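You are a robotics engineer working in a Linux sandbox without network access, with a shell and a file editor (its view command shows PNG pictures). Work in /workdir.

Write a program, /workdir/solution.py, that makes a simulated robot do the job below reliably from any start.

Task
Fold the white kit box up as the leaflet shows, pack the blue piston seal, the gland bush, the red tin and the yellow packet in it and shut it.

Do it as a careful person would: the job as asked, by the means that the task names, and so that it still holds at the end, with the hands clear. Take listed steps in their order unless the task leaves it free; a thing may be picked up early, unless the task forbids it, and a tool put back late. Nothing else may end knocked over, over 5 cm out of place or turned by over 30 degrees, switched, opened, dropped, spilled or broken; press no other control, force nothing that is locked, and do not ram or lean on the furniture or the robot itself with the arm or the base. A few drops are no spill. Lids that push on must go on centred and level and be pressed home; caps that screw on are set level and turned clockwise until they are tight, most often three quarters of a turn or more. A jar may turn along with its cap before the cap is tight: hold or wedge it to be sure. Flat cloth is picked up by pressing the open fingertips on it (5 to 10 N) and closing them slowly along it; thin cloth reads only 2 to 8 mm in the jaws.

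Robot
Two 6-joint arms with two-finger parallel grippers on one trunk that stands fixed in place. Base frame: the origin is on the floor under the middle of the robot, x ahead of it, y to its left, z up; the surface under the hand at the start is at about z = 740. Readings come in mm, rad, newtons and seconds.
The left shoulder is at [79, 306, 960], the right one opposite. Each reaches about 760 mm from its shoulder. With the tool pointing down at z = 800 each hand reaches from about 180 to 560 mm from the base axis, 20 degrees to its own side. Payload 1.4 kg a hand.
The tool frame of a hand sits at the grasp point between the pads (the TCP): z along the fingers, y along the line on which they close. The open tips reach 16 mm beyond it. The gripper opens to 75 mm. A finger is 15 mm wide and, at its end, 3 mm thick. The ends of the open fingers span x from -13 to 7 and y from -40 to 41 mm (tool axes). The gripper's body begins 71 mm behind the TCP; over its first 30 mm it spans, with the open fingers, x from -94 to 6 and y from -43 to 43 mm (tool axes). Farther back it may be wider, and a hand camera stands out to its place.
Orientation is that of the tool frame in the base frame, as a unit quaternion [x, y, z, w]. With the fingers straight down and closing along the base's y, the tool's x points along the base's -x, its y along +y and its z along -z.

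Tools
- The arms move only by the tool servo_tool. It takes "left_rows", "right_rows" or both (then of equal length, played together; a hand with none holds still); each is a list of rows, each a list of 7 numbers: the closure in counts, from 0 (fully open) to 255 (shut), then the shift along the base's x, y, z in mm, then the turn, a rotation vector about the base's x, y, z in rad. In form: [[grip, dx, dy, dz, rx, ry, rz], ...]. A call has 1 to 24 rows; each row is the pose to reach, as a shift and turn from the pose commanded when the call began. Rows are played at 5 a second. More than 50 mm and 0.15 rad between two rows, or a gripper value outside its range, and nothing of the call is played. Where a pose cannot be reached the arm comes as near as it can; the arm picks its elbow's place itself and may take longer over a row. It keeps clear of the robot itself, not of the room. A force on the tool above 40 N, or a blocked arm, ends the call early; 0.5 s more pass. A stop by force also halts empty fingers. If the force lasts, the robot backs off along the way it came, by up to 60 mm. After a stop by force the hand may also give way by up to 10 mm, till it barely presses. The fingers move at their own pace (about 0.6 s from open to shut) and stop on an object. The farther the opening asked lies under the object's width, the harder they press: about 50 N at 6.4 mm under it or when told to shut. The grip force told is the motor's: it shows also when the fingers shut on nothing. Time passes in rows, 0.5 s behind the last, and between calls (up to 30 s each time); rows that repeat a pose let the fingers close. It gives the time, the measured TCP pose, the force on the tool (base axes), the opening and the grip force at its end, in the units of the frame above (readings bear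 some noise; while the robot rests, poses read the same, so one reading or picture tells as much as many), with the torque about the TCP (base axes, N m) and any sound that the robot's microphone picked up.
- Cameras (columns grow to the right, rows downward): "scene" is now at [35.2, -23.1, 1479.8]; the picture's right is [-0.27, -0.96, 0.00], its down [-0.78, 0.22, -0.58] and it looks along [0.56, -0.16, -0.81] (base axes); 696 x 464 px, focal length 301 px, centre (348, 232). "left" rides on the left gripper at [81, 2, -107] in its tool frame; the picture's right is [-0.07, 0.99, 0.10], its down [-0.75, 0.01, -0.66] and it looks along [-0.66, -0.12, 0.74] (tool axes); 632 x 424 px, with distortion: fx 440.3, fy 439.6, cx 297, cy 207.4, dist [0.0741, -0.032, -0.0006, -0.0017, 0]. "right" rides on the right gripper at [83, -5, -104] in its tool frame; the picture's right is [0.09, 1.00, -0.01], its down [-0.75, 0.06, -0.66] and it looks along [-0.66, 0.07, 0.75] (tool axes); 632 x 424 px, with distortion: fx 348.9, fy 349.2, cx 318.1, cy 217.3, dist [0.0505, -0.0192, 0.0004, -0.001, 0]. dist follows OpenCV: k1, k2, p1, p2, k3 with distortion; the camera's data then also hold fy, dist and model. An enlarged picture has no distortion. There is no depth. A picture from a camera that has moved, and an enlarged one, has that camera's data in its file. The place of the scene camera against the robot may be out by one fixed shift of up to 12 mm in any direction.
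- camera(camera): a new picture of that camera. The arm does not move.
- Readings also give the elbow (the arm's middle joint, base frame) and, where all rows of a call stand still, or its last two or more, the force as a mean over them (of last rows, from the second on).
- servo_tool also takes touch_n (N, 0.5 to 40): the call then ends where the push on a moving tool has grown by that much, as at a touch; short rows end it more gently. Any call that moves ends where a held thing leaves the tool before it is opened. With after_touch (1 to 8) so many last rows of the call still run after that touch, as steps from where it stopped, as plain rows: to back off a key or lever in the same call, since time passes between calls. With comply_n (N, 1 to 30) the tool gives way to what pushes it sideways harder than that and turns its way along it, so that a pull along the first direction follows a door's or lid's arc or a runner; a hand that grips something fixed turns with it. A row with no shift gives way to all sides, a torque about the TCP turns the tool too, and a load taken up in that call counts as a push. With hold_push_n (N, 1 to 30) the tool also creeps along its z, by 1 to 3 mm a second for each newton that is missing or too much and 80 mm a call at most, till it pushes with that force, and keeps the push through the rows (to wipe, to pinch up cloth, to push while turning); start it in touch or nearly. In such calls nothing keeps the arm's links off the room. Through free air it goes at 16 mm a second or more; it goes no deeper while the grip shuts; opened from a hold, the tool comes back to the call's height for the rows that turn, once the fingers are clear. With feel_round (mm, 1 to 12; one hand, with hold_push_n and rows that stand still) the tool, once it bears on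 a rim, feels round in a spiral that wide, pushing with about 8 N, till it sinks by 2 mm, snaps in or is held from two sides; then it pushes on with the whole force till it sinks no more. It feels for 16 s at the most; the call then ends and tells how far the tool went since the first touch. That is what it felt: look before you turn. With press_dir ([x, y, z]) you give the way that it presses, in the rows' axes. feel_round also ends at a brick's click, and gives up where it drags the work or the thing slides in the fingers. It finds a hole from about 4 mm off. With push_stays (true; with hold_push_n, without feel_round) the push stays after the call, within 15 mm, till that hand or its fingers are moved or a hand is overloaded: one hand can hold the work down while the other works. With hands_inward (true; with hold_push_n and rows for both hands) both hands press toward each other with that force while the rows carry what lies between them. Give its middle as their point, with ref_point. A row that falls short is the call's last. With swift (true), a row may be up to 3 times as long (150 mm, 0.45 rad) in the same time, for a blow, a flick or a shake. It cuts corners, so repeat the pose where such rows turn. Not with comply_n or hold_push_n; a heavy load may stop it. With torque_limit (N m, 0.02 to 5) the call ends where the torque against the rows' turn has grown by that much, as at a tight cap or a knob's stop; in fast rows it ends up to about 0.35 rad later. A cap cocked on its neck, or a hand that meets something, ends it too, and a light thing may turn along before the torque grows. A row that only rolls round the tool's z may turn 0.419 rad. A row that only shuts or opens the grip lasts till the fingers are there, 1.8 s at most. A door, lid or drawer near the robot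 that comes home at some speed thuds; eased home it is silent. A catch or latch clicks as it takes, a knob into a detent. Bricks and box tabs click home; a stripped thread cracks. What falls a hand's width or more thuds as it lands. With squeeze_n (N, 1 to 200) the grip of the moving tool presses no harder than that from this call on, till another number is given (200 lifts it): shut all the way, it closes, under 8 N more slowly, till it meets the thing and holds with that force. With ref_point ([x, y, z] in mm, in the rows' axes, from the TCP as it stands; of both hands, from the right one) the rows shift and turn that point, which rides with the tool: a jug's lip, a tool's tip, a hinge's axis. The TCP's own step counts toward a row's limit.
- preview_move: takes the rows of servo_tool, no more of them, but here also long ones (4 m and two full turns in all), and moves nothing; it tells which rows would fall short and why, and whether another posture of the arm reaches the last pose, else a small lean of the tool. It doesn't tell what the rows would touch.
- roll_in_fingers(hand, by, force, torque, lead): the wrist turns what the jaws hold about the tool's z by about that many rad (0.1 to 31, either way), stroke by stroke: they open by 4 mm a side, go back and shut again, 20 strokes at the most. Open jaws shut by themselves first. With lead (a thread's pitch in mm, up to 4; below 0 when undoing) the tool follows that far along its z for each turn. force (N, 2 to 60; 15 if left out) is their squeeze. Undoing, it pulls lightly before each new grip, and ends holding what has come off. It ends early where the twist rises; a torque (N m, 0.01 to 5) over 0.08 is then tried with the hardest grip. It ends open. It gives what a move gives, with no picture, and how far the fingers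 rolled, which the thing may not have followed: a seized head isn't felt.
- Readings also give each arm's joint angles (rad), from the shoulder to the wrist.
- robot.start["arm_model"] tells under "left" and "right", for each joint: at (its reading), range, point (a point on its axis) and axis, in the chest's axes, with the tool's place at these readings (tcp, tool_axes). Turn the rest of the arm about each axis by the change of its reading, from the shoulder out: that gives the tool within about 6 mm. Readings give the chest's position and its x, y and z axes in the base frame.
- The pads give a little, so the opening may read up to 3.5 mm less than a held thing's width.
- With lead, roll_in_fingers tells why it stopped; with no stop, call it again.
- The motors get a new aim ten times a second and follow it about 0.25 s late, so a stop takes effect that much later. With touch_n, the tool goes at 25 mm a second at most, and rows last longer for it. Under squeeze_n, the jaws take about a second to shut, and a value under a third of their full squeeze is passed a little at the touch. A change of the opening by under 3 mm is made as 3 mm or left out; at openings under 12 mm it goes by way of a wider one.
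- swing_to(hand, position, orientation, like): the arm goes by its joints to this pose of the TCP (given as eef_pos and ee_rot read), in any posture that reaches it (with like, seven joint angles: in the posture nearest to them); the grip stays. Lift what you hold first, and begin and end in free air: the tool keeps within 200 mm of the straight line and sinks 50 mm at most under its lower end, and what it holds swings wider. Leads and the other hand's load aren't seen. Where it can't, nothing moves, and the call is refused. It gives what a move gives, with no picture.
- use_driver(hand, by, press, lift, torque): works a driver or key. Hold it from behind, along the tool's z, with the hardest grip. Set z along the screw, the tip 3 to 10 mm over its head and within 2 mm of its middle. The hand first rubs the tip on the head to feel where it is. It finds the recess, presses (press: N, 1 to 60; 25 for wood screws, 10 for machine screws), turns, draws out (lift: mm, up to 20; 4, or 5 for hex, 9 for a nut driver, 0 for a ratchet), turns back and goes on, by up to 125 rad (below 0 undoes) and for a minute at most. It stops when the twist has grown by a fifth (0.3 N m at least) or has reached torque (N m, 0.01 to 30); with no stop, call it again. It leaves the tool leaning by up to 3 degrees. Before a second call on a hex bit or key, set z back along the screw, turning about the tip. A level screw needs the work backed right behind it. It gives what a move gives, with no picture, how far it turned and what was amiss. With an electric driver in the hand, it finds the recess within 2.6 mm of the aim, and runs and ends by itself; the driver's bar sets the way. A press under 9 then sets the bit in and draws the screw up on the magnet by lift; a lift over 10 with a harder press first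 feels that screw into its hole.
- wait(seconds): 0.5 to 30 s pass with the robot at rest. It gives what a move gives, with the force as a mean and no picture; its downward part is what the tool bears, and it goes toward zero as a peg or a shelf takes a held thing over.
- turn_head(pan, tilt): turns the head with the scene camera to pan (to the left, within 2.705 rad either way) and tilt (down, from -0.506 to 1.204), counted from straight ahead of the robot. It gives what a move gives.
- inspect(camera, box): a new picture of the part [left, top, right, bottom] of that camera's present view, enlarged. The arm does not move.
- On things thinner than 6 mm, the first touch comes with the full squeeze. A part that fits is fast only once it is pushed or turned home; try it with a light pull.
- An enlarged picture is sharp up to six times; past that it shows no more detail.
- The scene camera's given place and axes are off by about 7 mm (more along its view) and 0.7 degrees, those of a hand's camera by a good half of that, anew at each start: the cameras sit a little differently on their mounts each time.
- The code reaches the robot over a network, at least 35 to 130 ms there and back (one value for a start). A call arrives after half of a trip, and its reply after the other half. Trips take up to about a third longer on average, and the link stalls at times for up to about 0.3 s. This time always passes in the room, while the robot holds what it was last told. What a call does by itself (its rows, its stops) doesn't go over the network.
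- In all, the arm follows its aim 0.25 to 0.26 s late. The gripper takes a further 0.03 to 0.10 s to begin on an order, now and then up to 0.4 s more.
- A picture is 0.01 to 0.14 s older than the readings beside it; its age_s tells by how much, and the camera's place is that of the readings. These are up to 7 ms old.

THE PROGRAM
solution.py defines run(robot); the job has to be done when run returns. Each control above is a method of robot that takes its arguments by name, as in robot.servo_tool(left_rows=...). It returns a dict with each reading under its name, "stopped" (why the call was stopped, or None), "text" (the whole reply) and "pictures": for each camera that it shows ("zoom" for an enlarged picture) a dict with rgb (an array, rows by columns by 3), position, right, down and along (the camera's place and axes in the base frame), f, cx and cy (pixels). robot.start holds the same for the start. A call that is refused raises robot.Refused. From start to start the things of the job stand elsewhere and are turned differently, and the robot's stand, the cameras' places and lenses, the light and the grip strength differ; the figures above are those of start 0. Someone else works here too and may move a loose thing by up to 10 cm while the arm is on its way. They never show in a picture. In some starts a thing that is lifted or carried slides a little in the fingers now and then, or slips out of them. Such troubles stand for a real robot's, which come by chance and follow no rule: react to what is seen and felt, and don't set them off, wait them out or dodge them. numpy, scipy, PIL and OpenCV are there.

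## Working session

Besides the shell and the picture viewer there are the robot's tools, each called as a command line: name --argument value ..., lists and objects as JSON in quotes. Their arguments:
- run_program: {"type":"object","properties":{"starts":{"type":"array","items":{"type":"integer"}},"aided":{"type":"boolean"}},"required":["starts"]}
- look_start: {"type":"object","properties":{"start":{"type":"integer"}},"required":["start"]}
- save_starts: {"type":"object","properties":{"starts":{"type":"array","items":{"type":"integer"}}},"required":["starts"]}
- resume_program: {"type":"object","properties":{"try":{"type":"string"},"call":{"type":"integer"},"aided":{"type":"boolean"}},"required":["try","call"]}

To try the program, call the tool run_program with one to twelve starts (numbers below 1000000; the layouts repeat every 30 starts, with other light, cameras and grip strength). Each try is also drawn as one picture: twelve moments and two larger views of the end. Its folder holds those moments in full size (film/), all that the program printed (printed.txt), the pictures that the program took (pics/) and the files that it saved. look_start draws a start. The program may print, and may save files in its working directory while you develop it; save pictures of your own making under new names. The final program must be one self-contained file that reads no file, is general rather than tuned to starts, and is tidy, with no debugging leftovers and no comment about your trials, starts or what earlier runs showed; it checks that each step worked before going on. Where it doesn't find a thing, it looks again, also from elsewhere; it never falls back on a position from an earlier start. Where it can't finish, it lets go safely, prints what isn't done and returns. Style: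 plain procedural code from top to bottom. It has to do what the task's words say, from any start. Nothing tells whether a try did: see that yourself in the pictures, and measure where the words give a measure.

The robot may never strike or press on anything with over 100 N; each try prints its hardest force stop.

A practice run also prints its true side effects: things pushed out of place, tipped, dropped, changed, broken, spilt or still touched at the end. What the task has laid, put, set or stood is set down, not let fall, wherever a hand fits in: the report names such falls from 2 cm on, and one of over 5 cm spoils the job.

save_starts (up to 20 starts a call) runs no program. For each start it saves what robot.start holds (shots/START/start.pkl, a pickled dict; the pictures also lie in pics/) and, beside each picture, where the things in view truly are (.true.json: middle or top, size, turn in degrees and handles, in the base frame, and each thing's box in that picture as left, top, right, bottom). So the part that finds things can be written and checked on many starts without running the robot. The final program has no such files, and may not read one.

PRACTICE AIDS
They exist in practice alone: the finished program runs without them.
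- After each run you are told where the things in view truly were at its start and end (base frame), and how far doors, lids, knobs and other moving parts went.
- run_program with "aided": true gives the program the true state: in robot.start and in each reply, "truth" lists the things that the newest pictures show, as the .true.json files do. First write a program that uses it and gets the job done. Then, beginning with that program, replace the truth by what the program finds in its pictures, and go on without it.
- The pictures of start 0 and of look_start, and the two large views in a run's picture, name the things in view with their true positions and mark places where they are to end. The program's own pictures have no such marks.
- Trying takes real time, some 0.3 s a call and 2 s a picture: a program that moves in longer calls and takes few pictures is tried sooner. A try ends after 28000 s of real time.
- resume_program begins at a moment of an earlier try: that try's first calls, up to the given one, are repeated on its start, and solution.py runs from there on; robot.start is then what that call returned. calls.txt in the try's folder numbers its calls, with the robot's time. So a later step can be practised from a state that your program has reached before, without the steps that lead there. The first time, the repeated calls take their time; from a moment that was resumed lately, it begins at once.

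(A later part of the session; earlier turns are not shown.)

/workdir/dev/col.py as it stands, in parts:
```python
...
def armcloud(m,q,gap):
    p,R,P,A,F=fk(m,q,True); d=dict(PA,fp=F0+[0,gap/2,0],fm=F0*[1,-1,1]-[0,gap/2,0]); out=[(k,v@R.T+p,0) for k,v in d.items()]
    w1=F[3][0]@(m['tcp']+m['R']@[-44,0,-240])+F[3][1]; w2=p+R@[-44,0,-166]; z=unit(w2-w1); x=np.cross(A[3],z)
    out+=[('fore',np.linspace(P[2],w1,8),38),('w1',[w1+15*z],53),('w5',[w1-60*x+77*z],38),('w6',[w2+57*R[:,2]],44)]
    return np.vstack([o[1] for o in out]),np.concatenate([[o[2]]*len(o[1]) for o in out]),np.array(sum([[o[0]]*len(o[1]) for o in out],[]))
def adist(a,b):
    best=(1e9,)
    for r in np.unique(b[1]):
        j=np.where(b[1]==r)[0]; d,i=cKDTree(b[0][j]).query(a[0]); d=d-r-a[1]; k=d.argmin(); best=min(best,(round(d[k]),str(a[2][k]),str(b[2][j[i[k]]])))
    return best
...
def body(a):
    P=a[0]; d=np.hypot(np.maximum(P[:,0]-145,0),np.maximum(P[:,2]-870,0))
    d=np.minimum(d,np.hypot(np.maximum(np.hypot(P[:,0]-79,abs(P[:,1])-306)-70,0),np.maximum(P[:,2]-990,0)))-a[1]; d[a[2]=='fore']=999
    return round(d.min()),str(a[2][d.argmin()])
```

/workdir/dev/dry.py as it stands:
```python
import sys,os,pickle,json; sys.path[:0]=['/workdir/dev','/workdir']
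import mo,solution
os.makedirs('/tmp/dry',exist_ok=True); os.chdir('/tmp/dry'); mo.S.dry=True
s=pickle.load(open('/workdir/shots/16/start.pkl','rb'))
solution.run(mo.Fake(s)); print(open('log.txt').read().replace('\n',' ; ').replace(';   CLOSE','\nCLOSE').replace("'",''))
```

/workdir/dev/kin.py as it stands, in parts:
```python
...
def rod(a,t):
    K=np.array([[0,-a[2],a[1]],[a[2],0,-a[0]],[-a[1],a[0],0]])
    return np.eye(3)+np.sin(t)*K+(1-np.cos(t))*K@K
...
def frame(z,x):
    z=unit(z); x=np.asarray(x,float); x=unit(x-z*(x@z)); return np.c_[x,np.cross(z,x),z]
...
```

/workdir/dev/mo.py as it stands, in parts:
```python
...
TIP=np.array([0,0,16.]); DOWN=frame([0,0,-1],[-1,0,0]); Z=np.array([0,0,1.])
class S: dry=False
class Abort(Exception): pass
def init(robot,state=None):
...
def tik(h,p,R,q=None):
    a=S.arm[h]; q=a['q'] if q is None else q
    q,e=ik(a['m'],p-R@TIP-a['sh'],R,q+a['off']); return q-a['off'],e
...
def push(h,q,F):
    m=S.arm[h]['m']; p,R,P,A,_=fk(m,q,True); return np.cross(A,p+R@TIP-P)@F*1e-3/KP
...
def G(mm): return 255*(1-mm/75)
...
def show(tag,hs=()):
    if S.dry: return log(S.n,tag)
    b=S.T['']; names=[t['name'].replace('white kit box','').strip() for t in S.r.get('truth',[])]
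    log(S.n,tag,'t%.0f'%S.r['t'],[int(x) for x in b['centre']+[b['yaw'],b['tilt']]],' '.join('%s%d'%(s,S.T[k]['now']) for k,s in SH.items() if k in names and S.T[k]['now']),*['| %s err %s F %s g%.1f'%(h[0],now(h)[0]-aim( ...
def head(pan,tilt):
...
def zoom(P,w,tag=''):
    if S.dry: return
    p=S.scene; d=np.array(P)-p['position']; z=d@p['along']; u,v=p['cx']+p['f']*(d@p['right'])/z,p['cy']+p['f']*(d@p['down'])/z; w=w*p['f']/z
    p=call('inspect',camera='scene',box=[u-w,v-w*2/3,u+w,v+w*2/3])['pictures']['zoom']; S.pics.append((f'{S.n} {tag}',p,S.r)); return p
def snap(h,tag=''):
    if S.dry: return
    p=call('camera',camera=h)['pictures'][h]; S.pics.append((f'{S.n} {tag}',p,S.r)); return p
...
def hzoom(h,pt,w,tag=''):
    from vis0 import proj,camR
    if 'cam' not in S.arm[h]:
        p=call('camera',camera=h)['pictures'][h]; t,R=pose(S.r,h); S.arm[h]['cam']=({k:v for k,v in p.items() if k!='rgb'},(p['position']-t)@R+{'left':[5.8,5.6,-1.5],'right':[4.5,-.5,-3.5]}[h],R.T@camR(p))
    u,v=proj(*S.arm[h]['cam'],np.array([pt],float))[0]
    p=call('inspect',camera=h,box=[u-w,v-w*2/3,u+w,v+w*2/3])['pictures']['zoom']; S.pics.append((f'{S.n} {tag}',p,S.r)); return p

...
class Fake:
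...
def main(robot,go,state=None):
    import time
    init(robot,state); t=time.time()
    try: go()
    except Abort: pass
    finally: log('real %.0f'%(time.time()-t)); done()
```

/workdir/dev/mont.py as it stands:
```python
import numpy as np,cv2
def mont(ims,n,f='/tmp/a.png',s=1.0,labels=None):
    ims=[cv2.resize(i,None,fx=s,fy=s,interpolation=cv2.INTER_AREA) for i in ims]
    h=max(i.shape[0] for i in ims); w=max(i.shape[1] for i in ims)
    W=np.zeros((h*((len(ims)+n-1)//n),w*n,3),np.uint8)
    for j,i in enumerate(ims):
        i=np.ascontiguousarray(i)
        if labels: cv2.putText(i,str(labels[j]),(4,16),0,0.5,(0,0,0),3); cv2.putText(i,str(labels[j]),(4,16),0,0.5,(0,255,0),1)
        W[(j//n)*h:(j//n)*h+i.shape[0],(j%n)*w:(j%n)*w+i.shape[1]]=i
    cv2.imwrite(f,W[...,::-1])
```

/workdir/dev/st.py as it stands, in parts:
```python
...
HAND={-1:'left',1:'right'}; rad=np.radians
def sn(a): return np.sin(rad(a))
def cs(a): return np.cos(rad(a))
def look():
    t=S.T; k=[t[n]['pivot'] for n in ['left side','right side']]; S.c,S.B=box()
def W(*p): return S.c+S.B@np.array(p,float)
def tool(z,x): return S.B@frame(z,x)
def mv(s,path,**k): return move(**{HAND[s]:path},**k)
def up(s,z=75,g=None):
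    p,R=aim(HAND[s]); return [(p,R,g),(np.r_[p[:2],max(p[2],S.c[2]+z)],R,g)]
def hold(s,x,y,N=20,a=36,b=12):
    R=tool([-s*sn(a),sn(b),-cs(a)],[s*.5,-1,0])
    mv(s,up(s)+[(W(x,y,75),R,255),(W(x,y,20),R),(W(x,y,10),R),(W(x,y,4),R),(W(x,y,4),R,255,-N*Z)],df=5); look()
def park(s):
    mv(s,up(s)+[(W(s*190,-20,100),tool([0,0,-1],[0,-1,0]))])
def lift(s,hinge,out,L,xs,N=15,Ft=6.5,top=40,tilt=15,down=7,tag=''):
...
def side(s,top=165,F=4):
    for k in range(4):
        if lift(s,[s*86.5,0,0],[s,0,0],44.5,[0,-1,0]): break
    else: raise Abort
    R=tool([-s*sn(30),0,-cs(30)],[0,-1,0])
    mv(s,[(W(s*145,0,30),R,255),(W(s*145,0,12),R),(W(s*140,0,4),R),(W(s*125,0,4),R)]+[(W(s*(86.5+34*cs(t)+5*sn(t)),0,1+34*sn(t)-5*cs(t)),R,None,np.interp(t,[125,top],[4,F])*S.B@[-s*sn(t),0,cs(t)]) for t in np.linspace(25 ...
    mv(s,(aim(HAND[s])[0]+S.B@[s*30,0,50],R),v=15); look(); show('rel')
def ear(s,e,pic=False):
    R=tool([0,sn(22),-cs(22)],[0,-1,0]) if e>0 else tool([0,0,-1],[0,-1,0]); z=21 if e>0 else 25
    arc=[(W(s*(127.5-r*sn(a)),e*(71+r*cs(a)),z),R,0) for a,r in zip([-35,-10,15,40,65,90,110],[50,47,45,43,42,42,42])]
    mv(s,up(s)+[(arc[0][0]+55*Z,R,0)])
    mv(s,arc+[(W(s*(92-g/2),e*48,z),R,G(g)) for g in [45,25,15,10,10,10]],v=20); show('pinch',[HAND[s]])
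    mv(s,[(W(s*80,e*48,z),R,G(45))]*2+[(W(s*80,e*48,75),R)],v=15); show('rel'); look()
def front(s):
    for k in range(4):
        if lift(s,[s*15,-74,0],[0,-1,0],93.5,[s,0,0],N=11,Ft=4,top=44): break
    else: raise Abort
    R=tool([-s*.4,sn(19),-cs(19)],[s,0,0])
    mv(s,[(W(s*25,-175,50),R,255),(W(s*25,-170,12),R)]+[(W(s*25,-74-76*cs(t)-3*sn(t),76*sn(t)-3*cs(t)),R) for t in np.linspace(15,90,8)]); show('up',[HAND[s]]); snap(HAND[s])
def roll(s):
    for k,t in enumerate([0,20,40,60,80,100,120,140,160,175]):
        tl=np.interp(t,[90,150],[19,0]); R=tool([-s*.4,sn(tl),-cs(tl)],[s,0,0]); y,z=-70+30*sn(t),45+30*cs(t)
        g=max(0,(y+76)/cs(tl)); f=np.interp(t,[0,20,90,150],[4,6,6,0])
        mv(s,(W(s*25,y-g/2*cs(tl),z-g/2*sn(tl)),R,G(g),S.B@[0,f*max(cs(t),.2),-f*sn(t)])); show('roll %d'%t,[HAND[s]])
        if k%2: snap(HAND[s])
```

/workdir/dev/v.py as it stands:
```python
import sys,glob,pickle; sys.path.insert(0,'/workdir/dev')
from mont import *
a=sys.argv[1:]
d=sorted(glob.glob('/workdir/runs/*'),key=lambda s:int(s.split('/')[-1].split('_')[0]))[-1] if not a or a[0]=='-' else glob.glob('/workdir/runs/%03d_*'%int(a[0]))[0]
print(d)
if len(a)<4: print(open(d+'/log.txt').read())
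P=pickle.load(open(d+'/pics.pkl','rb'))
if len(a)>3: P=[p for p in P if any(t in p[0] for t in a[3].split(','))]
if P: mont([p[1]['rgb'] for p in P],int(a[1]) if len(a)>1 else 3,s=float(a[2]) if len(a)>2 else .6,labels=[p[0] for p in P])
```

```bash
cd /workdir; python3 dev/v.py - 3 .6
```

```text
/workdir/runs/020_start16
7 hold t18 [416, 5, 735, -92, 0]  | r err [-11.7  -6.  -13. ] F [ 3.   0.7 26.2] g0.0
9 lift t26 [416, 5, 735, -92, 0] L35 | l err [-0.7 -5.2 -2.2] F [ 0.9 14.9  4.7] g21.8
11 over t33 [416, 5, 735, -92, 0] L142 LF-15 LB-15 | l err [-1.   9.   3.5] F [-1.8  6.7 17.2] g0.0
12 rel t34 [416, 5, 735, -92, 0] L74 LF-3 LB-3
16 lift t50 [416, 5, 735, -92, 0] L73 R58 LF-3 LB-3 | r err [ 0.2 18.2  8.8] F [  0.3 -10.2   7. ] g20.9
18 over t57 [416, 5, 735, -92, 0] L73 R141 LF-3 RF-13 LB-3 RB-13 | r err [-0.8 -7.   2.7] F [ 0.3 -5.6 15. ] g0.0
19 rel t58 [416, 5, 735, -92, 0] L73 R74 LF-3 RF-2 LB-3 RB-2
22 pinch t68 [421, 6, 735, -91, 0] L73 R95 LF-3 RF3 LB-3 RB-2 T0 I0 | r err [-10.2  -7.3   0. ] F [ 0.8 -0.2 -0.6] g9.3
23 rel t70 [421, 6, 735, -91, 0] L73 R73 LF-3 RF3 LB-3 RB-2 T0 I0
25 pinch t76 [417, 6, 735, -93, 0] L73 R85 LF-3 LB-3 RB92 F0 T0 I0 | r err [28.6  5.8 12.5] F [5.1 0.8 0.6] g10.4
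26 rel t78 [417, 6, 735, -93, 0] L73 R73 LF-3 RF3 LB-3 RB61 F0 T0 I0
30 pinch t91 [416, 5, 735, -92, 0] L84 R73 LF-3 RF3 LB167 RB60 F0 T0 I0 | l err [10.8 -0.8  5.5] F [ 3.2 -1.3  1. ] g9.0
31 rel t92 [416, 5, 735, -92, 0] L68 R73 LF-3 RF3 LB88 RB60 F0 T0 I0
33 pinch t98 [416, 5, 735, -92, 0] L87 R73 LF165 RF3 LB87 RB60 T0 I0 | l err [-8.9 -0.7  3.9] F [ 1.  -1.7  1.8] g10.4
34 rel t100 [416, 5, 735, -92, 0] L71 R73 LF87 RF3 LB87 RB60 T0 I0
37 held t106 [416, 5, 735, -92, 0] L71 R73 LF86 RF3 LB87 RB60 T0 I0
39 lift t116 [417, 5, 735, -93, 0] L71 R61 LF86 RF3 LB87 RB60 F0 T0 I0 | l err [ 47.9 -13.5  10.9] F [-1.5  0.4 -0.1] g20.3
42 lift t123 [417, 4, 735, -93, 0] L71 R61 LF86 RF3 LB87 RB60 F0 T18 I-1 | l err [ 47.4 -14.2  12.5] F [-0.6  1.5 -1.2] g20.3
45 lift t131 [417, 4, 735, -93, 0] L71 R61 LF86 RF3 LB87 RB60 F0 T35 I0 | l err [ 44.5 -14.9  10.8] F [-0.8  0.6 -0.8] g20.3
48 lift t139 [417, 4, 735, -93, 0] L71 R61 LF86 RF3 LB87 RB60 F0 T36 I0 | l err [ 47.6 -14.2  12.4] F [-1.4  2.1 -0.3] g20.3
real 199
calls 49
```

View /tmp/a.png

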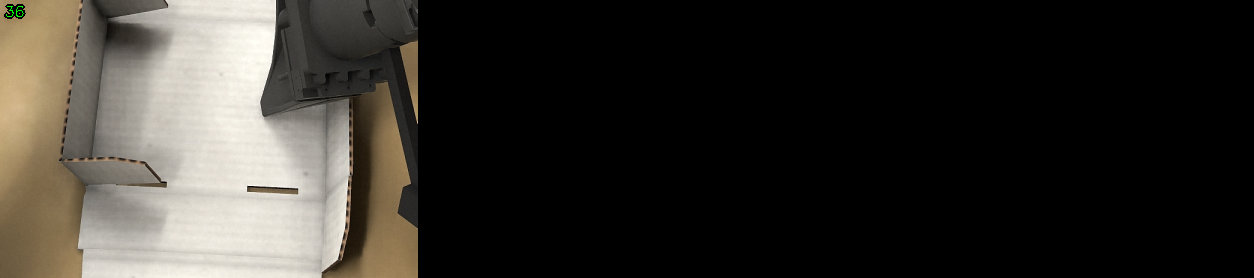

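```bash
cd /workdir; python3 - <<'E'
s=open('/workdir/dev/st.py').read()
a=s.index('def ear'); b=s.index('def front')
s=s[:a]+'''def ear(s,e):
    P=[]
    for a in np.linspace(-45,172,14):
        l=np.interp(a,[40,130],[.36,0]); r=44 if e>0 else 42
        R=tool([-s*l,sn(20),-cs(20)],[0,-1,0]) if e>0 else tool([-s*l,0,-1],[s*sn(35),cs(35),0])
        P.append((W(s*(90-r*sn(a)),e*(71+r*cs(a)),14),R,255,(a>0)*1.5*S.B@[-s*cs(a),-e*sn(a),0]))
    mv(s,up(s)+[(P[0][0]+60*Z,P[0][1],255)])
    mv(s,P,v=20); show('ear',[HAND[s]])
    mv(s,[(P[-2][0],R),(P[-3][0]+60*Z,R)],v=20); show('rel'); look()
def wall(s):
    R=tool([-s*sn(25),0,-cs(25)],[0,-1,0])
    mv(s,up(s)+[(W(s*135,0,75),R),(W(s*135,0,22),R),(W(s*110,0,25),R),(W(s*90,0,28),R,255,S.B@[-s*2,0,0]),(W(s*90,0,28),R,255,S.B@[-s*2,0,0]),(W(s*110,0,35),R),(W(s*135,0,75),R)],v=25); show('wall')
'''+s[b:]
s=s.replace("N=20,a=36","N=20,a=29")
s=s.replace("    for k in range(4):\n        if lift(s,[s*15,-74,0],[0,-1,0],93.5,[s,0,0],N=11,Ft=4,top=44): break\n","    for k in range(2):\n        lift(s,[s*15,-74,0],[0,-1,0],93.5,[s,0,0],N=11,Ft=4,top=44); show('rel')\n        if S.dry or S.T['front wall']['now']>8: break\n")
open('/workdir/dev/st.py','w').write(s)
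E
cat > solution.py <<'E'
import sys; sys.path.insert(0,'/workdir/dev')
from st import *
def run(robot): main(robot,go,('020_start16',19))
def go():
    look(); hold(-1,-25,0,16); ear(1,-1); ear(1,1); wall(1); park(-1); hold(1,25,0,16); ear(-1,-1); ear(-1,1); wall(-1); park(-1)
    hold(1,20,30,28); show('held'); zoom(W(0,-30,0),160)
    front(-1); roll(-1)
E
python3 dev/dry.py | grep -o 'CLOSE[^;]*'
```

```text
CLOSE 22 (real, (11, w1, w5, 12)) (cmd, (11, w1, w5, 12)) 
CLOSE 23 (real, (12, w1, w5, 2)) 
CLOSE 24 (real, (12, w1, w5, 0)) 
CLOSE 25 (real, (5, body, body, 12)) 
CLOSE 26 (real, (19, body, body, 0)) 
CLOSE 30 (joint, (0, left, 5, 21)) 
CLOSE 31 (real, (17, w5, w6, 12)) (joint, (0, left, 5, 0)) 
CLOSE 32 (real, (18, w5, w1, 4)) 
CLOSE 33 (real, (18, w5, w1, 0)) 
CLOSE 34 (real, (9, body, body, 12)) 
CLOSE 35 (real, (18, body, body, 2)) 
CLOSE 40 (cmd, (3, w5, fore, 17)) 
CLOSE 41 (cmd, (16, w5, fore, 0)) 
CLOSE 49 (real, (16, fp, body, 0)) 
CLOSE 50 (real, (10, fp, body, 0)) 
CLOSE 51 (real, (7, body, body, 0)) 
CLOSE 52 (real, (10, body, body, 0)) 
```

```bash
cd /workdir; cat > dev/bx.py <<'E'
from kin import *
def both(h): return h+[(-x,y) for x,y in h[::-1]]
# name: parent, point on the hinge, axis, outline
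PAN={'base':(None,None,None,both([(86.5,-74),(86.5,74)])),
 'F':('base',(0,-74),(-1,0),both([(87.4,-119),(87.4,-79),(86,-74)])),
 'T':('F',(0,-119),(-1,0),both([(83.1,-125.9),(83.1,-119)])),
 'I':('T',(0,-125.9),(-1,0),both([(29.7,-167.5),(32,-170.5),(62.6,-170.5),(64.6,-167.5),(80.3,-167.5),(83.1,-125.9)])),
 'B':('base',(0,74),(1,0),both([(86,74),(86,119.1)])),
 'Lid':('B',(0,119.1),(1,0),both([(82.1,119.1),(82.1,256.4),(76.8,257.6)])),
 'Fl':('Lid',(0,257.6),(1,0),both([(76.8,257.6),(65.2,293.1)]))}
for s,n in (-1,'L'),(1,'R'):
    m=lambda P:[(s*x,y) for x,y in P][::s]
    PAN[n]=('base',(s*86.5,0),(0,-s),m([(86.5,-70.8),(130.6,-70.8),(130.6,70.8),(86.5,70.8)]))
    PAN[n+'F']=(n,(0,-70.8),(-1,0),m([(89.2,-70.8),(89.2,-128.3),(118.8,-128.3),(128.7,-108.3),(128.7,-70.8)]))
    PAN[n+'B']=(n,(0,70.8),(1,0),m([(128.7,70.8),(128.7,103),(118.8,123),(89.2,123),(89.2,70.8)]))
    PAN[n+'W']=('Lid',(s*82.1,0),(0,-s),m([(82.1,125),(88.9,126.8),(97.6,132.6),(108.6,146.8),(118.3,165.5),(118.3,235.7),(82.1,249.6)]))
def frames(A):
    F={'base':(np.eye(3),np.zeros(3))}
    for k,(par,p,ax,_) in PAN.items():
        if par:
            Q=rod([*ax,0],np.radians(A.get(k,0))); p=np.array([*p,0.]); R,t=F[par]; F[k]=(R@Q,t+R@(p-Q@p))
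    return F
def fill(poly,s=4):
    import cv2
    P=np.array(poly,'f4'); g=np.stack(np.meshgrid(*[np.arange(a,b,s) for a,b in zip(P.min(0),P.max(0))]),-1).reshape(-1,2)
    g=[p for p in g if cv2.pointPolygonTest(P,(float(p[0]),float(p[1])),False)>0]+[p for a,b in zip(P,np.roll(P,1,0)) for p in np.linspace(a,b,int(np.linalg.norm(a-b)/2)+2)]
    return np.c_[g,np.zeros(len(g))]
FILL={}
def boxcloud(A,skip=()):
    if not FILL: FILL.update({k:fill(v[3]) for k,v in PAN.items()})
    F=frames(A); o=[(k,FILL[k]@F[k][0].T+F[k][1]) for k in PAN if k not in skip]
    return np.vstack([v for k,v in o]),np.concatenate([[1.4]*len(v) for k,v in o]),np.array(sum([[k]*len(v) for k,v in o],[]))
E
cat > dev/opt.py <<'E'
import sys,os,pickle; sys.path[:0]=['/workdir/dev']
import mo,st; from st import *; from col import armcloud,adist,sub,body; from bx import boxcloud
os.makedirs('/tmp/dry',exist_ok=True); os.chdir('/tmp/dry'); S.dry=True
init(mo.Fake(pickle.load(open('/workdir/shots/16/start.pkl','rb'))),('020_start16',19))
def record(f,h):
    T=[]; mo.check=lambda tr:T.extend(tr.get(h,[])); f(); return T
def best(T,h,A,N,lo,hi,n=150):
    o='right' if h=='left' else 'left'; s=1 if o=='right' else -1; ks=['w1','w5','w6','cam','fore']
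    def merge(C):
        P,r,k=[np.concatenate(x) for x in zip(*C)]; j=np.unique((P//6).astype(int),axis=0,return_index=True)[1]; j=np.union1d(j,np.where(r>0)[0]); return P[j],r[j],k[j]
    C=[merge([armcloud(S.arm[h]['m'],t[k],75*(1-t[2]/255)) for t in T]) for k in (0,1)]; C[1]=sub(C[1],ks)
    b=boxcloud(A,['base']); j=b[0][:,2]>5; b=(b[0][j]@S.B.T+S.c,b[1][j],b[2][j])
    def f(x):
        R=tool([-s*sn(x[2]),sn(x[3]),-cs(x[2])],[s*sn(x[4]),-cs(x[4]),0]); q,e=tik(o,W(s*x[0],x[1],2),R,S.arm[o]['m']['at']); m=S.arm[o]['m']
        a=armcloud(m,q,0); c=armcloud(m,q+push(o,q,-N*Z),0); d=[adist(a,C[0]),adist(sub(c,ks),C[1]),adist(a,b),body(c),(round(a[0][a[2]=='cam',2].min()-S.c[2]-20),'low')]
        return min(d[0][0],d[1][0]+5,d[2][0]*1.7,d[3][0]+10,d[4][0])-10*(e>1)*e,d
    rng=np.random.default_rng(0); lo,hi=np.array(lo,float),np.array(hi,float); x=(lo+hi)/2; v=f(x)
    for k in range(n):
        y=np.clip(x+rng.normal(0,1,5)*(hi-lo)*.4*(1-k/n),lo,hi).round(); w=f(y)
        if w[0]>=v[0]: x,v=y,w
    print(x,v)
E
cat > /tmp/o.py <<'E'
import sys; sys.path.insert(0,'/workdir/dev')
from opt import *
look(); park(-1); A=dict(L=72,R=74,RF=88,RB=88)
T1=record(lambda:ear(-1,-1),'left'); T2=record(lambda:ear(-1,1),'left'); park(-1); T3=record(lambda:front(-1),'left'); T4=record(lambda:roll(-1),'left')
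for T in T1+T2,T1,T2: best(T,'left',A,16,[0,-45,0,0,-30],[55,45,45,35,100])
for T in T3+T4,T3,T4: best(T,'left',A,25,[0,0,0,0,-30],[40,40,45,35,130])
E
python3 /tmp/o.py
```

```text
[ 33. -15.  31.  13.  -2.] (np.float64(25.5), [(27, 'body', 'body'), (52, 'w5', 'w5'), (15, 'body', 'R'), (65, 'cam'), (54, 'low')])
[36. 28. 31.  7. 47.] (np.float64(27.0), [(27, 'w1', 'w5'), (28, 'w1', 'w5'), (16, 'fm', 'R'), (138, 'cam'), (29, 'low')])
[ 33. -11.  27.  11.   5.] (np.float64(32.0), [(32, 'w1', 'w5'), (52, 'w1', 'w5'), (19, 'body', 'R'), (78, 'cam'), (56, 'low')])
[ 2. 29. 32.  0. 27.] (np.float64(23.8), [(24, 'body', 'body'), (20, 'fore', 'w5'), (14, 'fm', 'RB'), (135, 'cam'), (51, 'low')])
[31. 25. 33.  1. 52.] (np.float64(28.9), [(58, 'w1', 'w5'), (26, 'fore', 'w5'), (17, 'fm', 'RB'), (139, 'cam'), (29, 'low')])
[ 2. 30. 29.  0. 23.] (np.float64(25.5), [(26, 'body', 'body'), (43, 'w1', 'w5'), (15, 'fm', 'RB'), (137, 'cam'), (59, 'low')])
```

```bash
cd /workdir; sed -i 's/N=20,a=29,b=12)/N=20,a=31,b=12,c=25)/; s/\[s\*.5,-1,0\]/[s*sn(c),-cs(c),0]/' dev/st.py
cat > solution.py <<'E'
import sys; sys.path.insert(0,'/workdir/dev')
from st import *
def run(robot): main(robot,go,('020_start16',19))
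def go():
    look(); hold(-1,-33,-15,16,c=0); ear(1,-1); ear(1,1); wall(1); park(-1); hold(1,33,-15,16,c=0); ear(-1,-1); ear(-1,1); wall(-1); park(-1)
    hold(1,4,28,25,b=3); show('held'); zoom(W(0,-30,0),160)
    front(-1); roll(-1)
E
python3 dev/dry.py | grep -o 'CLOSE[^;]*'
```

```text
CLOSE 30 (joint, (0, left, 5, 21)) 
CLOSE 31 (joint, (0, left, 5, 0)) 
CLOSE 40 (cmd, (9, w5, fore, 17)) 
CLOSE 51 (real, (19, body, body, 0)) 
```

resume_program --try "020_start16" --call 19 --aided true

```text
start 16: the program ran to its end; ended at 135 s after 22 calls; force stops 0; side effects: sk box is still touched; picture: runs/021_start16/film.png
truly, at the start (base frame, mm): white kit box middle [361.0, 7.0, 735.0], turned -92.0 degrees; blue piston seal middle [283.0, 229.0, 742.0], turned 62.0 degrees; white kit box inside top [363.0, 7.0, 737.0], turned -92.0 degrees; gland bush middle [517.0, 226.0, 742.0], turned -103.0 degrees; red tin middle [344.0, -291.0, 743.0], turned -123.0 degrees; yellow packet middle [295.0, -184.0, 743.0], turned -99.0 degrees; white kit box left front ear middle [266.0, 120.0, 735.0], turned to -0.0 degrees (shut 90.0, open 0.0); white kit box right side middle [357.0, -102.0, 735.0], turned to 0.0 degrees (shut 90.0, open 0.0); white kit box left side middle [365.0, 116.0, 735.0], turned to 0.0 degrees (shut 90.0, open 0.0); white kit box right front ear middle [257.0, -98.0, 735.0], turned to -0.0 degrees (shut 90.0, open 0.0); white kit box front wall middle [264.0, 11.0, 735.0], turned to -0.0 degrees (shut 90.0, open 0.0); white kit box wall top middle [238.0, 12.0, 735.0], turned to -0.0 degrees (shut 90.0, open 0.0); white kit box right back ear middle [453.0, -106.0, 735.0], turned to 0.0 degrees (shut 90.0,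 open 0.0); white kit box inner wall middle [213.0, 13.0, 735.0], turned to 0.0 degrees (shut 90.0, open 0.0); white kit box left back ear middle [461.0, 112.0, 735.0], turned to 0.0 degrees (shut 90.0, open 0.0); white kit box back wall middle [458.0, 3.0, 735.0], turned to -0.0 degrees (shut 90.0, open 0.0)
truly, at the end (base frame, mm): white kit box middle [417.0, 5.0, 735.0], turned -92.0 degrees; blue piston seal middle [283.0, 229.0, 742.0], turned 62.0 degrees; white kit box inside top [419.0, 5.0, 737.0], turned -92.0 degrees; gland bush middle [517.0, 226.0, 742.0], turned -103.0 degrees; red tin middle [344.0, -291.0, 743.0], turned -123.0 degrees; yellow packet middle [295.0, -184.0, 743.0], turned -99.0 degrees; white kit box right back ear middle [485.0, -66.0, 764.0], turned to 89.4 degrees (shut 90.0, open 0.0); white kit box back wall middle [514.0, 1.0, 735.0], turned to 0.0 degrees (shut 90.0, open 0.0); white kit box right side middle [414.0, -88.0, 757.0], turned to 73.7 degrees (shut 90.0, open 0.0); white kit box front wall middle [320.0, 8.0, 735.0], turned to -0.0 degrees (shut 90.0, open 0.0); white kit box wall top middle [295.0, 9.0, 736.0], turned to 14.2 degrees (shut 90.0, open 0.0); white kit box left front ear middle [348.0, 73.0, 765.0], turned to 89.0 degrees (shut 90.0, open 0.0); white kit box inner wall middle [270.0, 10.0, 742.0], turned to -1.4 degrees (shut 90.0, open 0.0); white kit box right front ear middle [344.0, -58.0, 765.0], turned to 89.5 degrees (shut 90.0, open 0.0); white kit box left back ear middle [490.0, 70.0, 764.0], turned to 90.1 degrees (shut 90.0, open 0.0); white kit box left side middle [421.0, 97.0, 757.0], turned to 74.0 degrees (shut 90.0, open 0.0)
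truly, parts that move: white kit box left front ear turns from 90 (shut) to 0 (open) degrees: -0 at the start, -15.3 to 172 on the way, 89 at the end; white kit box right side turns from 90 (shut) to 0 (open) degrees: 0 at the start, 0 to 141.7 on the way, 73.7 at the end; white kit box left side turns from 90 (shut) to 0 (open) degrees: 0 at the start, 0 to 142.6 on the way, 74 at the end; white kit box right front ear turns from 90 (shut) to 0 (open) degrees: -0 at the start, -13.5 to 172 on the way, 89.5 at the end; white kit box front wall turns from 90 (shut) to 0 (open) degrees: -0 at the start, -0 to -0 on the way, -0 at the end; white kit box wall top turns from 90 (shut) to 0 (open) degrees: -0 at the start, -0 to 14.2 on the way, 14.2 at the end; white kit box right back ear turns from 90 (shut) to 0 (open) degrees: 0 at the start, -13.5 to 172 on the way, 89.4 at the end; white kit box inner wall turns from 90 (shut) to 0 (open) degrees: 0 at the start, -1.4 to 0 on the way, -1.4 at the end
```

```bash
cd /workdir; python3 dev/v.py - 3 .6
```

```text
/workdir/runs/021_start16
22 ear t72 [416, 5, 735, -92, 0] L73 R52 LF-3 RF172 LB-3 RB-2 | r err [-0.5  0.3  0.6] F [-1.1  2.6  0.9] g0.0
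23 rel t73 [416, 5, 735, -92, 0] L73 R56 LF-3 RF91 LB-3 RB-2
25 ear t82 [416, 5, 735, -92, 0] L73 R59 LF-3 RF89 LB-3 RB172 | r err [-2.9  1.   0.6] F [ 1.7  3.3 -0.1] g0.0
26 rel t84 [416, 5, 735, -92, 0] L73 R58 LF-3 RF89 LB-3 RB90
27 wall t88 [416, 5, 735, -92, 0] L73 R73 LF-3 RF89 LB-3 RB89
31 ear t103 [416, 5, 735, -92, 0] L54 R73 LF172 RF89 LB-3 RB89 | l err [ 1.1 -1.   1.3] F [ 1.1 -3.8  0. ] g0.0
32 rel t105 [416, 5, 735, -92, 0] L57 R73 LF90 RF89 LB-3 RB89
34 ear t114 [416, 5, 735, -92, 0] L59 R73 LF89 RF89 LB172 RB89 | l err [-2.9 -0.4  1. ] F [ 0.6 -2.4  0. ] g0.0
35 rel t116 [416, 5, 735, -92, 0] L59 R73 LF89 RF89 LB91 RB89
36 wall t120 [416, 5, 735, -92, 0] L74 R73 LF89 RF89 LB90 RB89
38 held t126 [416, 5, 735, -92, 0] L74 R73 LF89 RF89 LB90 RB89
NOTE 41 left hand out of reach, approached as far as the arm can: row 17 (row 17: the arm would meet the other arm; short by 5.0 mm and 0.017 rad)
real 119
calls 41
```

View /tmp/a.png

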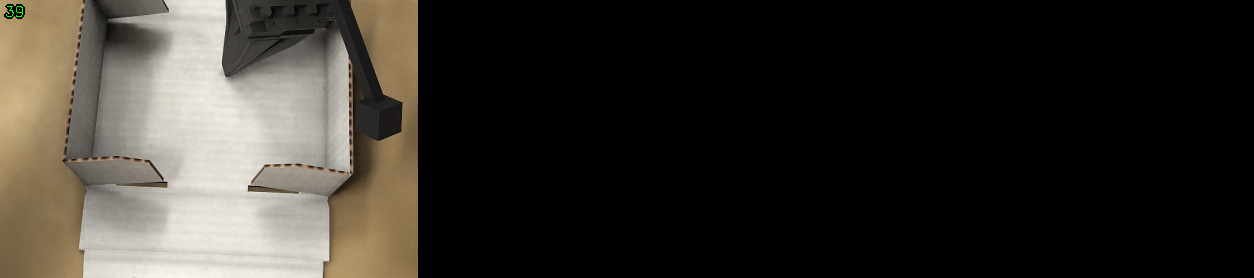

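```bash
cd /workdir; python3 - <<'E'
s=open('/workdir/dev/st.py').read()
a=s.index('def front'); b=s.index('def roll')
s=s[:a]+'''def front(s):
    lift(s,[s*15,-119,0],[0,-1,0],48.5,[s,0,0],N=6,Ft=1.5,top=50); show('rel')
    x=s*25; T=lambda t:tool([-s*.4,sn(t),-cs(t)],[s,0,0]); R=T(20)
    g=lambda f,t,d=18:W(x,-74-45*cs(f)-d*sn(t),45*sn(f)+d*cs(t))
    mv(s,[(W(x,-150,70),R,0),(W(x,-150,20),R),(W(x,-140,19),R,G(45)),(g(0,20),R,G(20)),(g(0,20),R,G(8))],v=20); show('near',[HAND[s]])
    mv(s,[(g(0,20),R,255)]*2); show('grip',[HAND[s]]); snap(HAND[s])
    for f in [10,20,35,50,70,90]:
        t=np.interp(f,[30,90],[20,0]); mv(s,[(g(f,t),T(t),255,S.B@[5*sn(f),0,0][::1][:0]+S.B@[0,5*sn(f),5*cs(f)] if 0 else S.B@[0,5*sn(f),5*cs(f)])]*2,v=6); show('f%d'%f,[HAND[s]])
    snap(HAND[s])
    mv(s,[(g(88,0),T(0)),(g(88,0)+S.B@[0,-5,0],T(0),0),(g(88,0)+S.B@[0,-5,50],T(0),0)],v=15); show('rel'); snap(HAND[s])
'''.replace("S.B@[5*sn(f),0,0][::1][:0]+S.B@[0,5*sn(f),5*cs(f)] if 0 else ","")+s[b:]
open('/workdir/dev/st.py','w').write(s)
s=open('/workdir/dev/mo.py').read()
s=s.replace("if k in names and S.T[k]['now'])","if k in names and abs(S.T[k]['now']-S.last.get(k,0))>1.5 and not S.last.update({k:S.T[k]['now']}))").replace("class S: dry=False","class S: dry=False; last={}")
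open('/workdir/dev/mo.py','w').write(s)
E
cat > solution.py <<'E'
import sys; sys.path.insert(0,'/workdir/dev')
from st import *
def run(robot): main(robot,go,('021_start16',38))
def go():
    look(); front(-1)
E
python3 dev/dry.py | grep -o 'CLOSE[^;]*'
```

```text
(no output)
```

resume_program --try "021_start16" --call 38 --aided true

```text
start 16: the program ran to its end; ended at 152 s after 15 calls; force stops 0; side effects: sk box is still touched; picture: runs/022_start16/film.png
truly, at the start (base frame, mm): white kit box middle [361.0, 7.0, 735.0], turned -92.0 degrees; blue piston seal middle [283.0, 229.0, 742.0], turned 62.0 degrees; white kit box inside top [363.0, 7.0, 737.0], turned -92.0 degrees; gland bush middle [517.0, 226.0, 742.0], turned -103.0 degrees; red tin middle [344.0, -291.0, 743.0], turned -123.0 degrees; yellow packet middle [295.0, -184.0, 743.0], turned -99.0 degrees; white kit box left front ear middle [266.0, 120.0, 735.0], turned to -0.0 degrees (shut 90.0, open 0.0); white kit box right side middle [357.0, -102.0, 735.0], turned to 0.0 degrees (shut 90.0, open 0.0); white kit box left side middle [365.0, 116.0, 735.0], turned to 0.0 degrees (shut 90.0, open 0.0); white kit box right front ear middle [257.0, -98.0, 735.0], turned to -0.0 degrees (shut 90.0, open 0.0); white kit box front wall middle [264.0, 11.0, 735.0], turned to -0.0 degrees (shut 90.0, open 0.0); white kit box wall top middle [238.0, 12.0, 735.0], turned to -0.0 degrees (shut 90.0, open 0.0); white kit box right back ear middle [453.0, -106.0, 735.0], turned to 0.0 degrees (shut 90.0, open 0.0); white kit box inner wall middle [213.0, 13.0, 735.0], turned to 0.0 degrees (shut 90.0, open 0.0); white kit box left back ear middle [461.0, 112.0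, 735.0], turned to 0.0 degrees (shut 90.0, open 0.0); white kit box back wall middle [458.0, 3.0, 735.0], turned to -0.0 degrees (shut 90.0, open 0.0)
truly, at the end (base frame, mm): white kit box middle [416.0, 5.0, 735.0], turned -92.0 degrees; blue piston seal middle [283.0, 229.0, 742.0], turned 62.0 degrees; white kit box inside top [418.0, 5.0, 737.0], turned -92.0 degrees; gland bush middle [517.0, 226.0, 742.0], turned -103.0 degrees; red tin middle [344.0, -291.0, 743.0], turned -123.0 degrees; yellow packet middle [295.0, -184.0, 743.0], turned -99.0 degrees; white kit box right back ear middle [485.0, -66.0, 764.0], turned to 89.4 degrees (shut 90.0, open 0.0); white kit box back wall middle [513.0, 2.0, 735.0], turned to 0.0 degrees (shut 90.0, open 0.0); white kit box right side middle [413.0, -88.0, 757.0], turned to 73.7 degrees (shut 90.0, open 0.0); white kit box left back ear middle [489.0, 71.0, 764.0], turned to 90.1 degrees (shut 90.0, open 0.0); white kit box left front ear middle [348.0, 73.0, 765.0], turned to 89.0 degrees (shut 90.0, open 0.0); white kit box right front ear middle [343.0, -58.0, 765.0], turned to 89.5 degrees (shut 90.0, open 0.0); white kit box left side middle [420.0, 98.0, 757.0], turned to 74.0 degrees (shut 90.0, open 0.0); white kit box front wall middle [320.0, 8.0, 735.0], turned to 0.1 degrees (shut 90.0, open 0.0); white kit box wall top middle [294.0, 9.0, 735.0], turned to 0.8 degrees (shut 90.0, open 0.0); white kit box inner wall middle [268.0, 10.0, 736.0], turned to 1.0 degrees (shut 90.0, open 0.0)
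truly, parts that move: white kit box left front ear turns from 90 (shut) to 0 (open) degrees: -0 at the start, -3.9 to 172 on the way, 89 at the end; white kit box right side turns from 90 (shut) to 0 (open) degrees: 0 at the start, 0 to 74 on the way, 73.7 at the end; white kit box left side turns from 90 (shut) to 0 (open) degrees: 0 at the start, 0 to 74 on the way, 74 at the end; white kit box right front ear turns from 90 (shut) to 0 (open) degrees: -0 at the start, -2.9 to 172 on the way, 89.5 at the end; white kit box front wall turns from 90 (shut) to 0 (open) degrees: -0 at the start, -0 to 0.1 on the way, 0.1 at the end; white kit box wall top turns from 90 (shut) to 0 (open) degrees: -0 at the start, -0 to 0.8 on the way, 0.8 at the end; white kit box right back ear turns from 90 (shut) to 0 (open) degrees: 0 at the start, -2.9 to 172 on the way, 89.4 at the end; white kit box inner wall turns from 90 (shut) to 0 (open) degrees: 0 at the start, 0 to 1 on the way, 1 at the end
```

```bash
cd /workdir; python3 dev/v.py - 3 .6
```

```text
/workdir/runs/022_start16
40 lift t136 [416, 5, 735, -92, 0] L74 R73 LF89 RF89 LB90 RB89 | l err [19.6 -7.   2.1] F [-1.4  1.4 -1.8] g18.8
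41 rel t137 [416, 5, 735, -92, 0] 
42 near t140 [416, 5, 735, -92, 0]  | l err [ 0.6 -1.3 -0.2] F [-0.6  0.3  1.2] g7.8
43 grip t141 [416, 5, 735, -92, 0]  | l err [ 0.7 -1.2 -0.2] F [-0.7  0.8 -0.1] g0.0
45 f10 t142 [416, 5, 735, -92, 0]  | l err [ 18.7 -16.5  18.3] F [-0.4 -0.6 -1.8] g0.0
46 f20 t144 [416, 5, 735, -92, 0]  | l err [ 23.4 -20.   23.4] F [-0.4  0.3 -1.3] g0.0
47 f35 t145 [416, 5, 735, -92, 0]  | l err [ 31.4 -18.6  25.3] F [-0.3 -0.5 -1. ] g0.0
48 f50 t146 [416, 5, 735, -92, 0]  | l err [ 35.7 -17.7  25.4] F [-1.9  0.8  0.3] g0.0
49 f70 t148 [416, 5, 735, -92, 0]  | l err [ 37.6 -13.3  18.5] F [-1.7  0.8  0.3] g0.0
50 f90 t149 [416, 5, 735, -92, 0]  | l err [38.8 -9.3 12.2] F [-2.5  1.3  0.1] g0.0
52 rel t151 [416, 5, 735, -92, 0] 
real 40
calls 53
```

View /tmp/a.png

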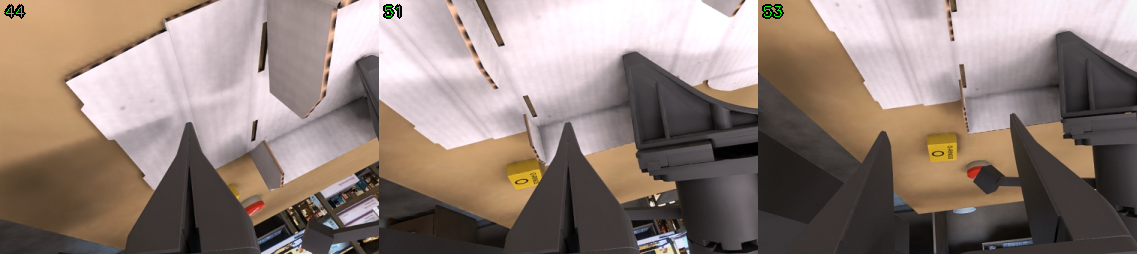

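```bash
cd /workdir; cat > solution.py <<'E'
import sys; sys.path.insert(0,'/workdir/dev')
from st import *
def run(robot): main(robot,go,('021_start16',38))
def go():
    look(); s=-1; out=S.B@[0,-1,0]; L=48.5; tilt=15
    R=frame(-out*sn(tilt)-Z*cs(tilt),S.B@[s,0,0]); o=-10*R[:,1]*np.sign(R[:,1]@out); g=G(20); H=W(-15,-119,0)
    def step(P,tag,pic=1):
        mv(s,P); show(tag,['left'])
        if pic: hzoom('left',[3,10*np.sign(R[:,1]@out),14],70,tag)
    step(up(s)+[(H+out*(L+12)+75*Z+o,R,g)]+[(H+out*(L+10)+z*Z+o,R,g) for z in (20,12,6)],'above',0)
    step([(H+out*(L+7)+o,R),(H+out*(L+7)+o,R,g,-7*Z)],'down')
    step([(H+out*L+o,R,g,-6*out-7*Z)],'6/7')
    step([(H+out*L+o,R,g,-6*out-3*Z)],'6/3')
    step([(H+out*L+o,R,g,-10*out-5*Z)],'10/5')
    step([(H+out*L+o,R,g,-10*out)],'10/0')
    for a in (5,10,15,20,30,45):
        Q=rv(np.cross(out,Z)*rad(a)); step([(H+Q@out*L+o,R,g,Q@(-10*out+2*Z))],'a%d'%a,a in(5,15,30))
E
```

```text
(no output)
```

resume_program --try "021_start16" --call 38 --aided true

```text
start 16: the program ran to its end; ended at 142 s after 21 calls; force stops 0; side effects: sk box is still touched; sk box inner is still touched; picture: runs/023_start16/film.png
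truly, at the start (base frame, mm): white kit box middle [361.0, 7.0, 735.0], turned -92.0 degrees; blue piston seal middle [283.0, 229.0, 742.0], turned 62.0 degrees; white kit box inside top [363.0, 7.0, 737.0], turned -92.0 degrees; gland bush middle [517.0, 226.0, 742.0], turned -103.0 degrees; red tin middle [344.0, -291.0, 743.0], turned -123.0 degrees; yellow packet middle [295.0, -184.0, 743.0], turned -99.0 degrees; white kit box left front ear middle [266.0, 120.0, 735.0], turned to -0.0 degrees (shut 90.0, open 0.0); white kit box right side middle [357.0, -102.0, 735.0], turned to 0.0 degrees (shut 90.0, open 0.0); white kit box left side middle [365.0, 116.0, 735.0], turned to 0.0 degrees (shut 90.0, open 0.0); white kit box right front ear middle [257.0, -98.0, 735.0], turned to -0.0 degrees (shut 90.0, open 0.0); white kit box front wall middle [264.0, 11.0, 735.0], turned to -0.0 degrees (shut 90.0, open 0.0); white kit box wall top middle [238.0, 12.0, 735.0], turned to -0.0 degrees (shut 90.0, open 0.0); white kit box right back ear middle [453.0, -106.0, 735.0], turned to 0.0 degrees (shut 90.0, open 0.0); white kit box inner wall middle [213.0, 13.0, 735.0], turned to 0.0 degrees (shut 90.0, open 0.0); white kit box left back ear middle [461.0, 112.0, 735.0], turned to 0.0 degrees (shut 90.0, open 0.0); white kit box back wall middle [458.0, 3.0, 735.0], turned to -0.0 degrees (shut 90.0, open 0.0)
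truly, at the end (base frame, mm): white kit box middle [417.0, 5.0, 735.0], turned -92.0 degrees; white kit box inside top [419.0, 5.0, 737.0], turned -92.0 degrees; gland bush middle [517.0, 226.0, 742.0], turned -103.0 degrees; red tin middle [344.0, -291.0, 743.0], turned -123.0 degrees; yellow packet middle [295.0, -184.0, 743.0], turned -99.0 degrees; white kit box inner wall middle [271.0, 10.0, 750.0], turned to 6.5 degrees (shut 90.0, open 0.0); white kit box wall top middle [295.0, 9.0, 742.0], turned to 7.1 degrees (shut 90.0, open 0.0); white kit box right back ear middle [486.0, -66.0, 764.0], turned to 89.4 degrees (shut 90.0, open 0.0); white kit box back wall middle [514.0, 1.0, 735.0], turned to 0.0 degrees (shut 90.0, open 0.0); white kit box front wall middle [321.0, 9.0, 738.0], turned to 7.4 degrees (shut 90.0, open 0.0); white kit box right side middle [414.0, -88.0, 757.0], turned to 73.7 degrees (shut 90.0, open 0.0); white kit box left back ear middle [491.0, 70.0, 764.0], turned to 90.1 degrees (shut 90.0, open 0.0); white kit box left front ear middle [349.0, 73.0, 765.0], turned to 89.0 degrees (shut 90.0, open 0.0); white kit box right front ear middle [344.0, -58.0, 765.0], turned to 89.5 degrees (shut 90.0, open 0.0); white kit box left side middle [421.0, 98.0, 757.0], turned to 74.0 degrees (shut 90.0, open 0.0); white kit box lid middle [606.0, -2.0, 735.0], turned to -0.0 degrees (shut 90.0, open 0.0)
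truly, parts that move: white kit box left front ear turns from 90 (shut) to 0 (open) degrees: -0 at the start, -0 to 89 on the way, 89 at the end; white kit box right side turns from 90 (shut) to 0 (open) degrees: 0 at the start, 0 to 73.7 on the way, 73.7 at the end; white kit box left side turns from 90 (shut) to 0 (open) degrees: 0 at the start, 0 to 74 on the way, 74 at the end; white kit box right front ear turns from 90 (shut) to 0 (open) degrees: -0 at the start, -0 to 89.6 on the way, 89.5 at the end; white kit box front wall turns from 90 (shut) to 0 (open) degrees: -0 at the start, -0 to 7.4 on the way, 7.4 at the end; white kit box wall top turns from 90 (shut) to 0 (open) degrees: -0 at the start, -0 to 7.1 on the way, 7.1 at the end; white kit box right back ear turns from 90 (shut) to 0 (open) degrees: 0 at the start, 0 to 89.4 on the way, 89.4 at the end; white kit box inner wall turns from 90 (shut) to 0 (open) degrees: 0 at the start, 0 to 6.5 on the way, 6.5 at the end
```

```bash
cd /workdir; python3 dev/v.py - 4 .45
```

```text
/workdir/runs/023_start16
39 above t130 [416, 5, 735, -92, 0] L74 R73 LF89 RF89 LB90 RB89 | l err [ 0.1  1.6 -1. ] F [0.4 0.5 0.4] g18.3
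40 down t132 [416, 5, 735, -92, 0]  | l err [-2.4  2.1  0.4] F [-0.7 -0.4 10.4] g20.9
43 6/7 t133 [416, 5, 735, -92, 0]  | l err [-6.1  2.5  0.9] F [-10.3   2.8   9.8] g21.8
45 6/3 t134 [417, 5, 735, -92, 0]  | l err [1.6 0.6 1.5] F [-5.9  0.8  2.6] g19.4
47 10/5 t135 [417, 5, 735, -92, 0]  | l err [2.8 0.8 1.4] F [-9.6  2.1  6.7] g19.7
49 10/0 t136 [417, 5, 735, -92, 0]  | l err [3.2 0.7 2. ] F [-8.8  2.4  1. ] g19.7
51 a5 t137 [417, 5, 735, -92, 0]  | l err [3.4 0.6 0.3] F [-7.5  0.3 -1.4] g19.7
53 a10 t138 [417, 5, 735, -92, 0] F2 T1 | l err [3.2 0.5 1.5] F [-9.5  1.1 -2.2] g19.7
54 a15 t139 [417, 5, 735, -92, 0] I2 | l err [2.5 0.5 0.4] F [-8.3  1.4 -0.8] g19.7
56 a20 t140 [417, 5, 735, -92, 0] T3 | l err [ 1.6  0.7 -1.7] F [-9.3  1.4 -1.5] g19.7
57 a30 t141 [417, 5, 735, -92, 0] F6 T6 I5 | l err [-0.7  1.  -3.3] F [-8.5  3.2 -0.8] g19.7
59 a45 t142 [417, 5, 735, -92, 0]  | l err [ -7.3   1.4 -10.3] F [-8.1  2.   0.1] g19.7
real 31
calls 59
```

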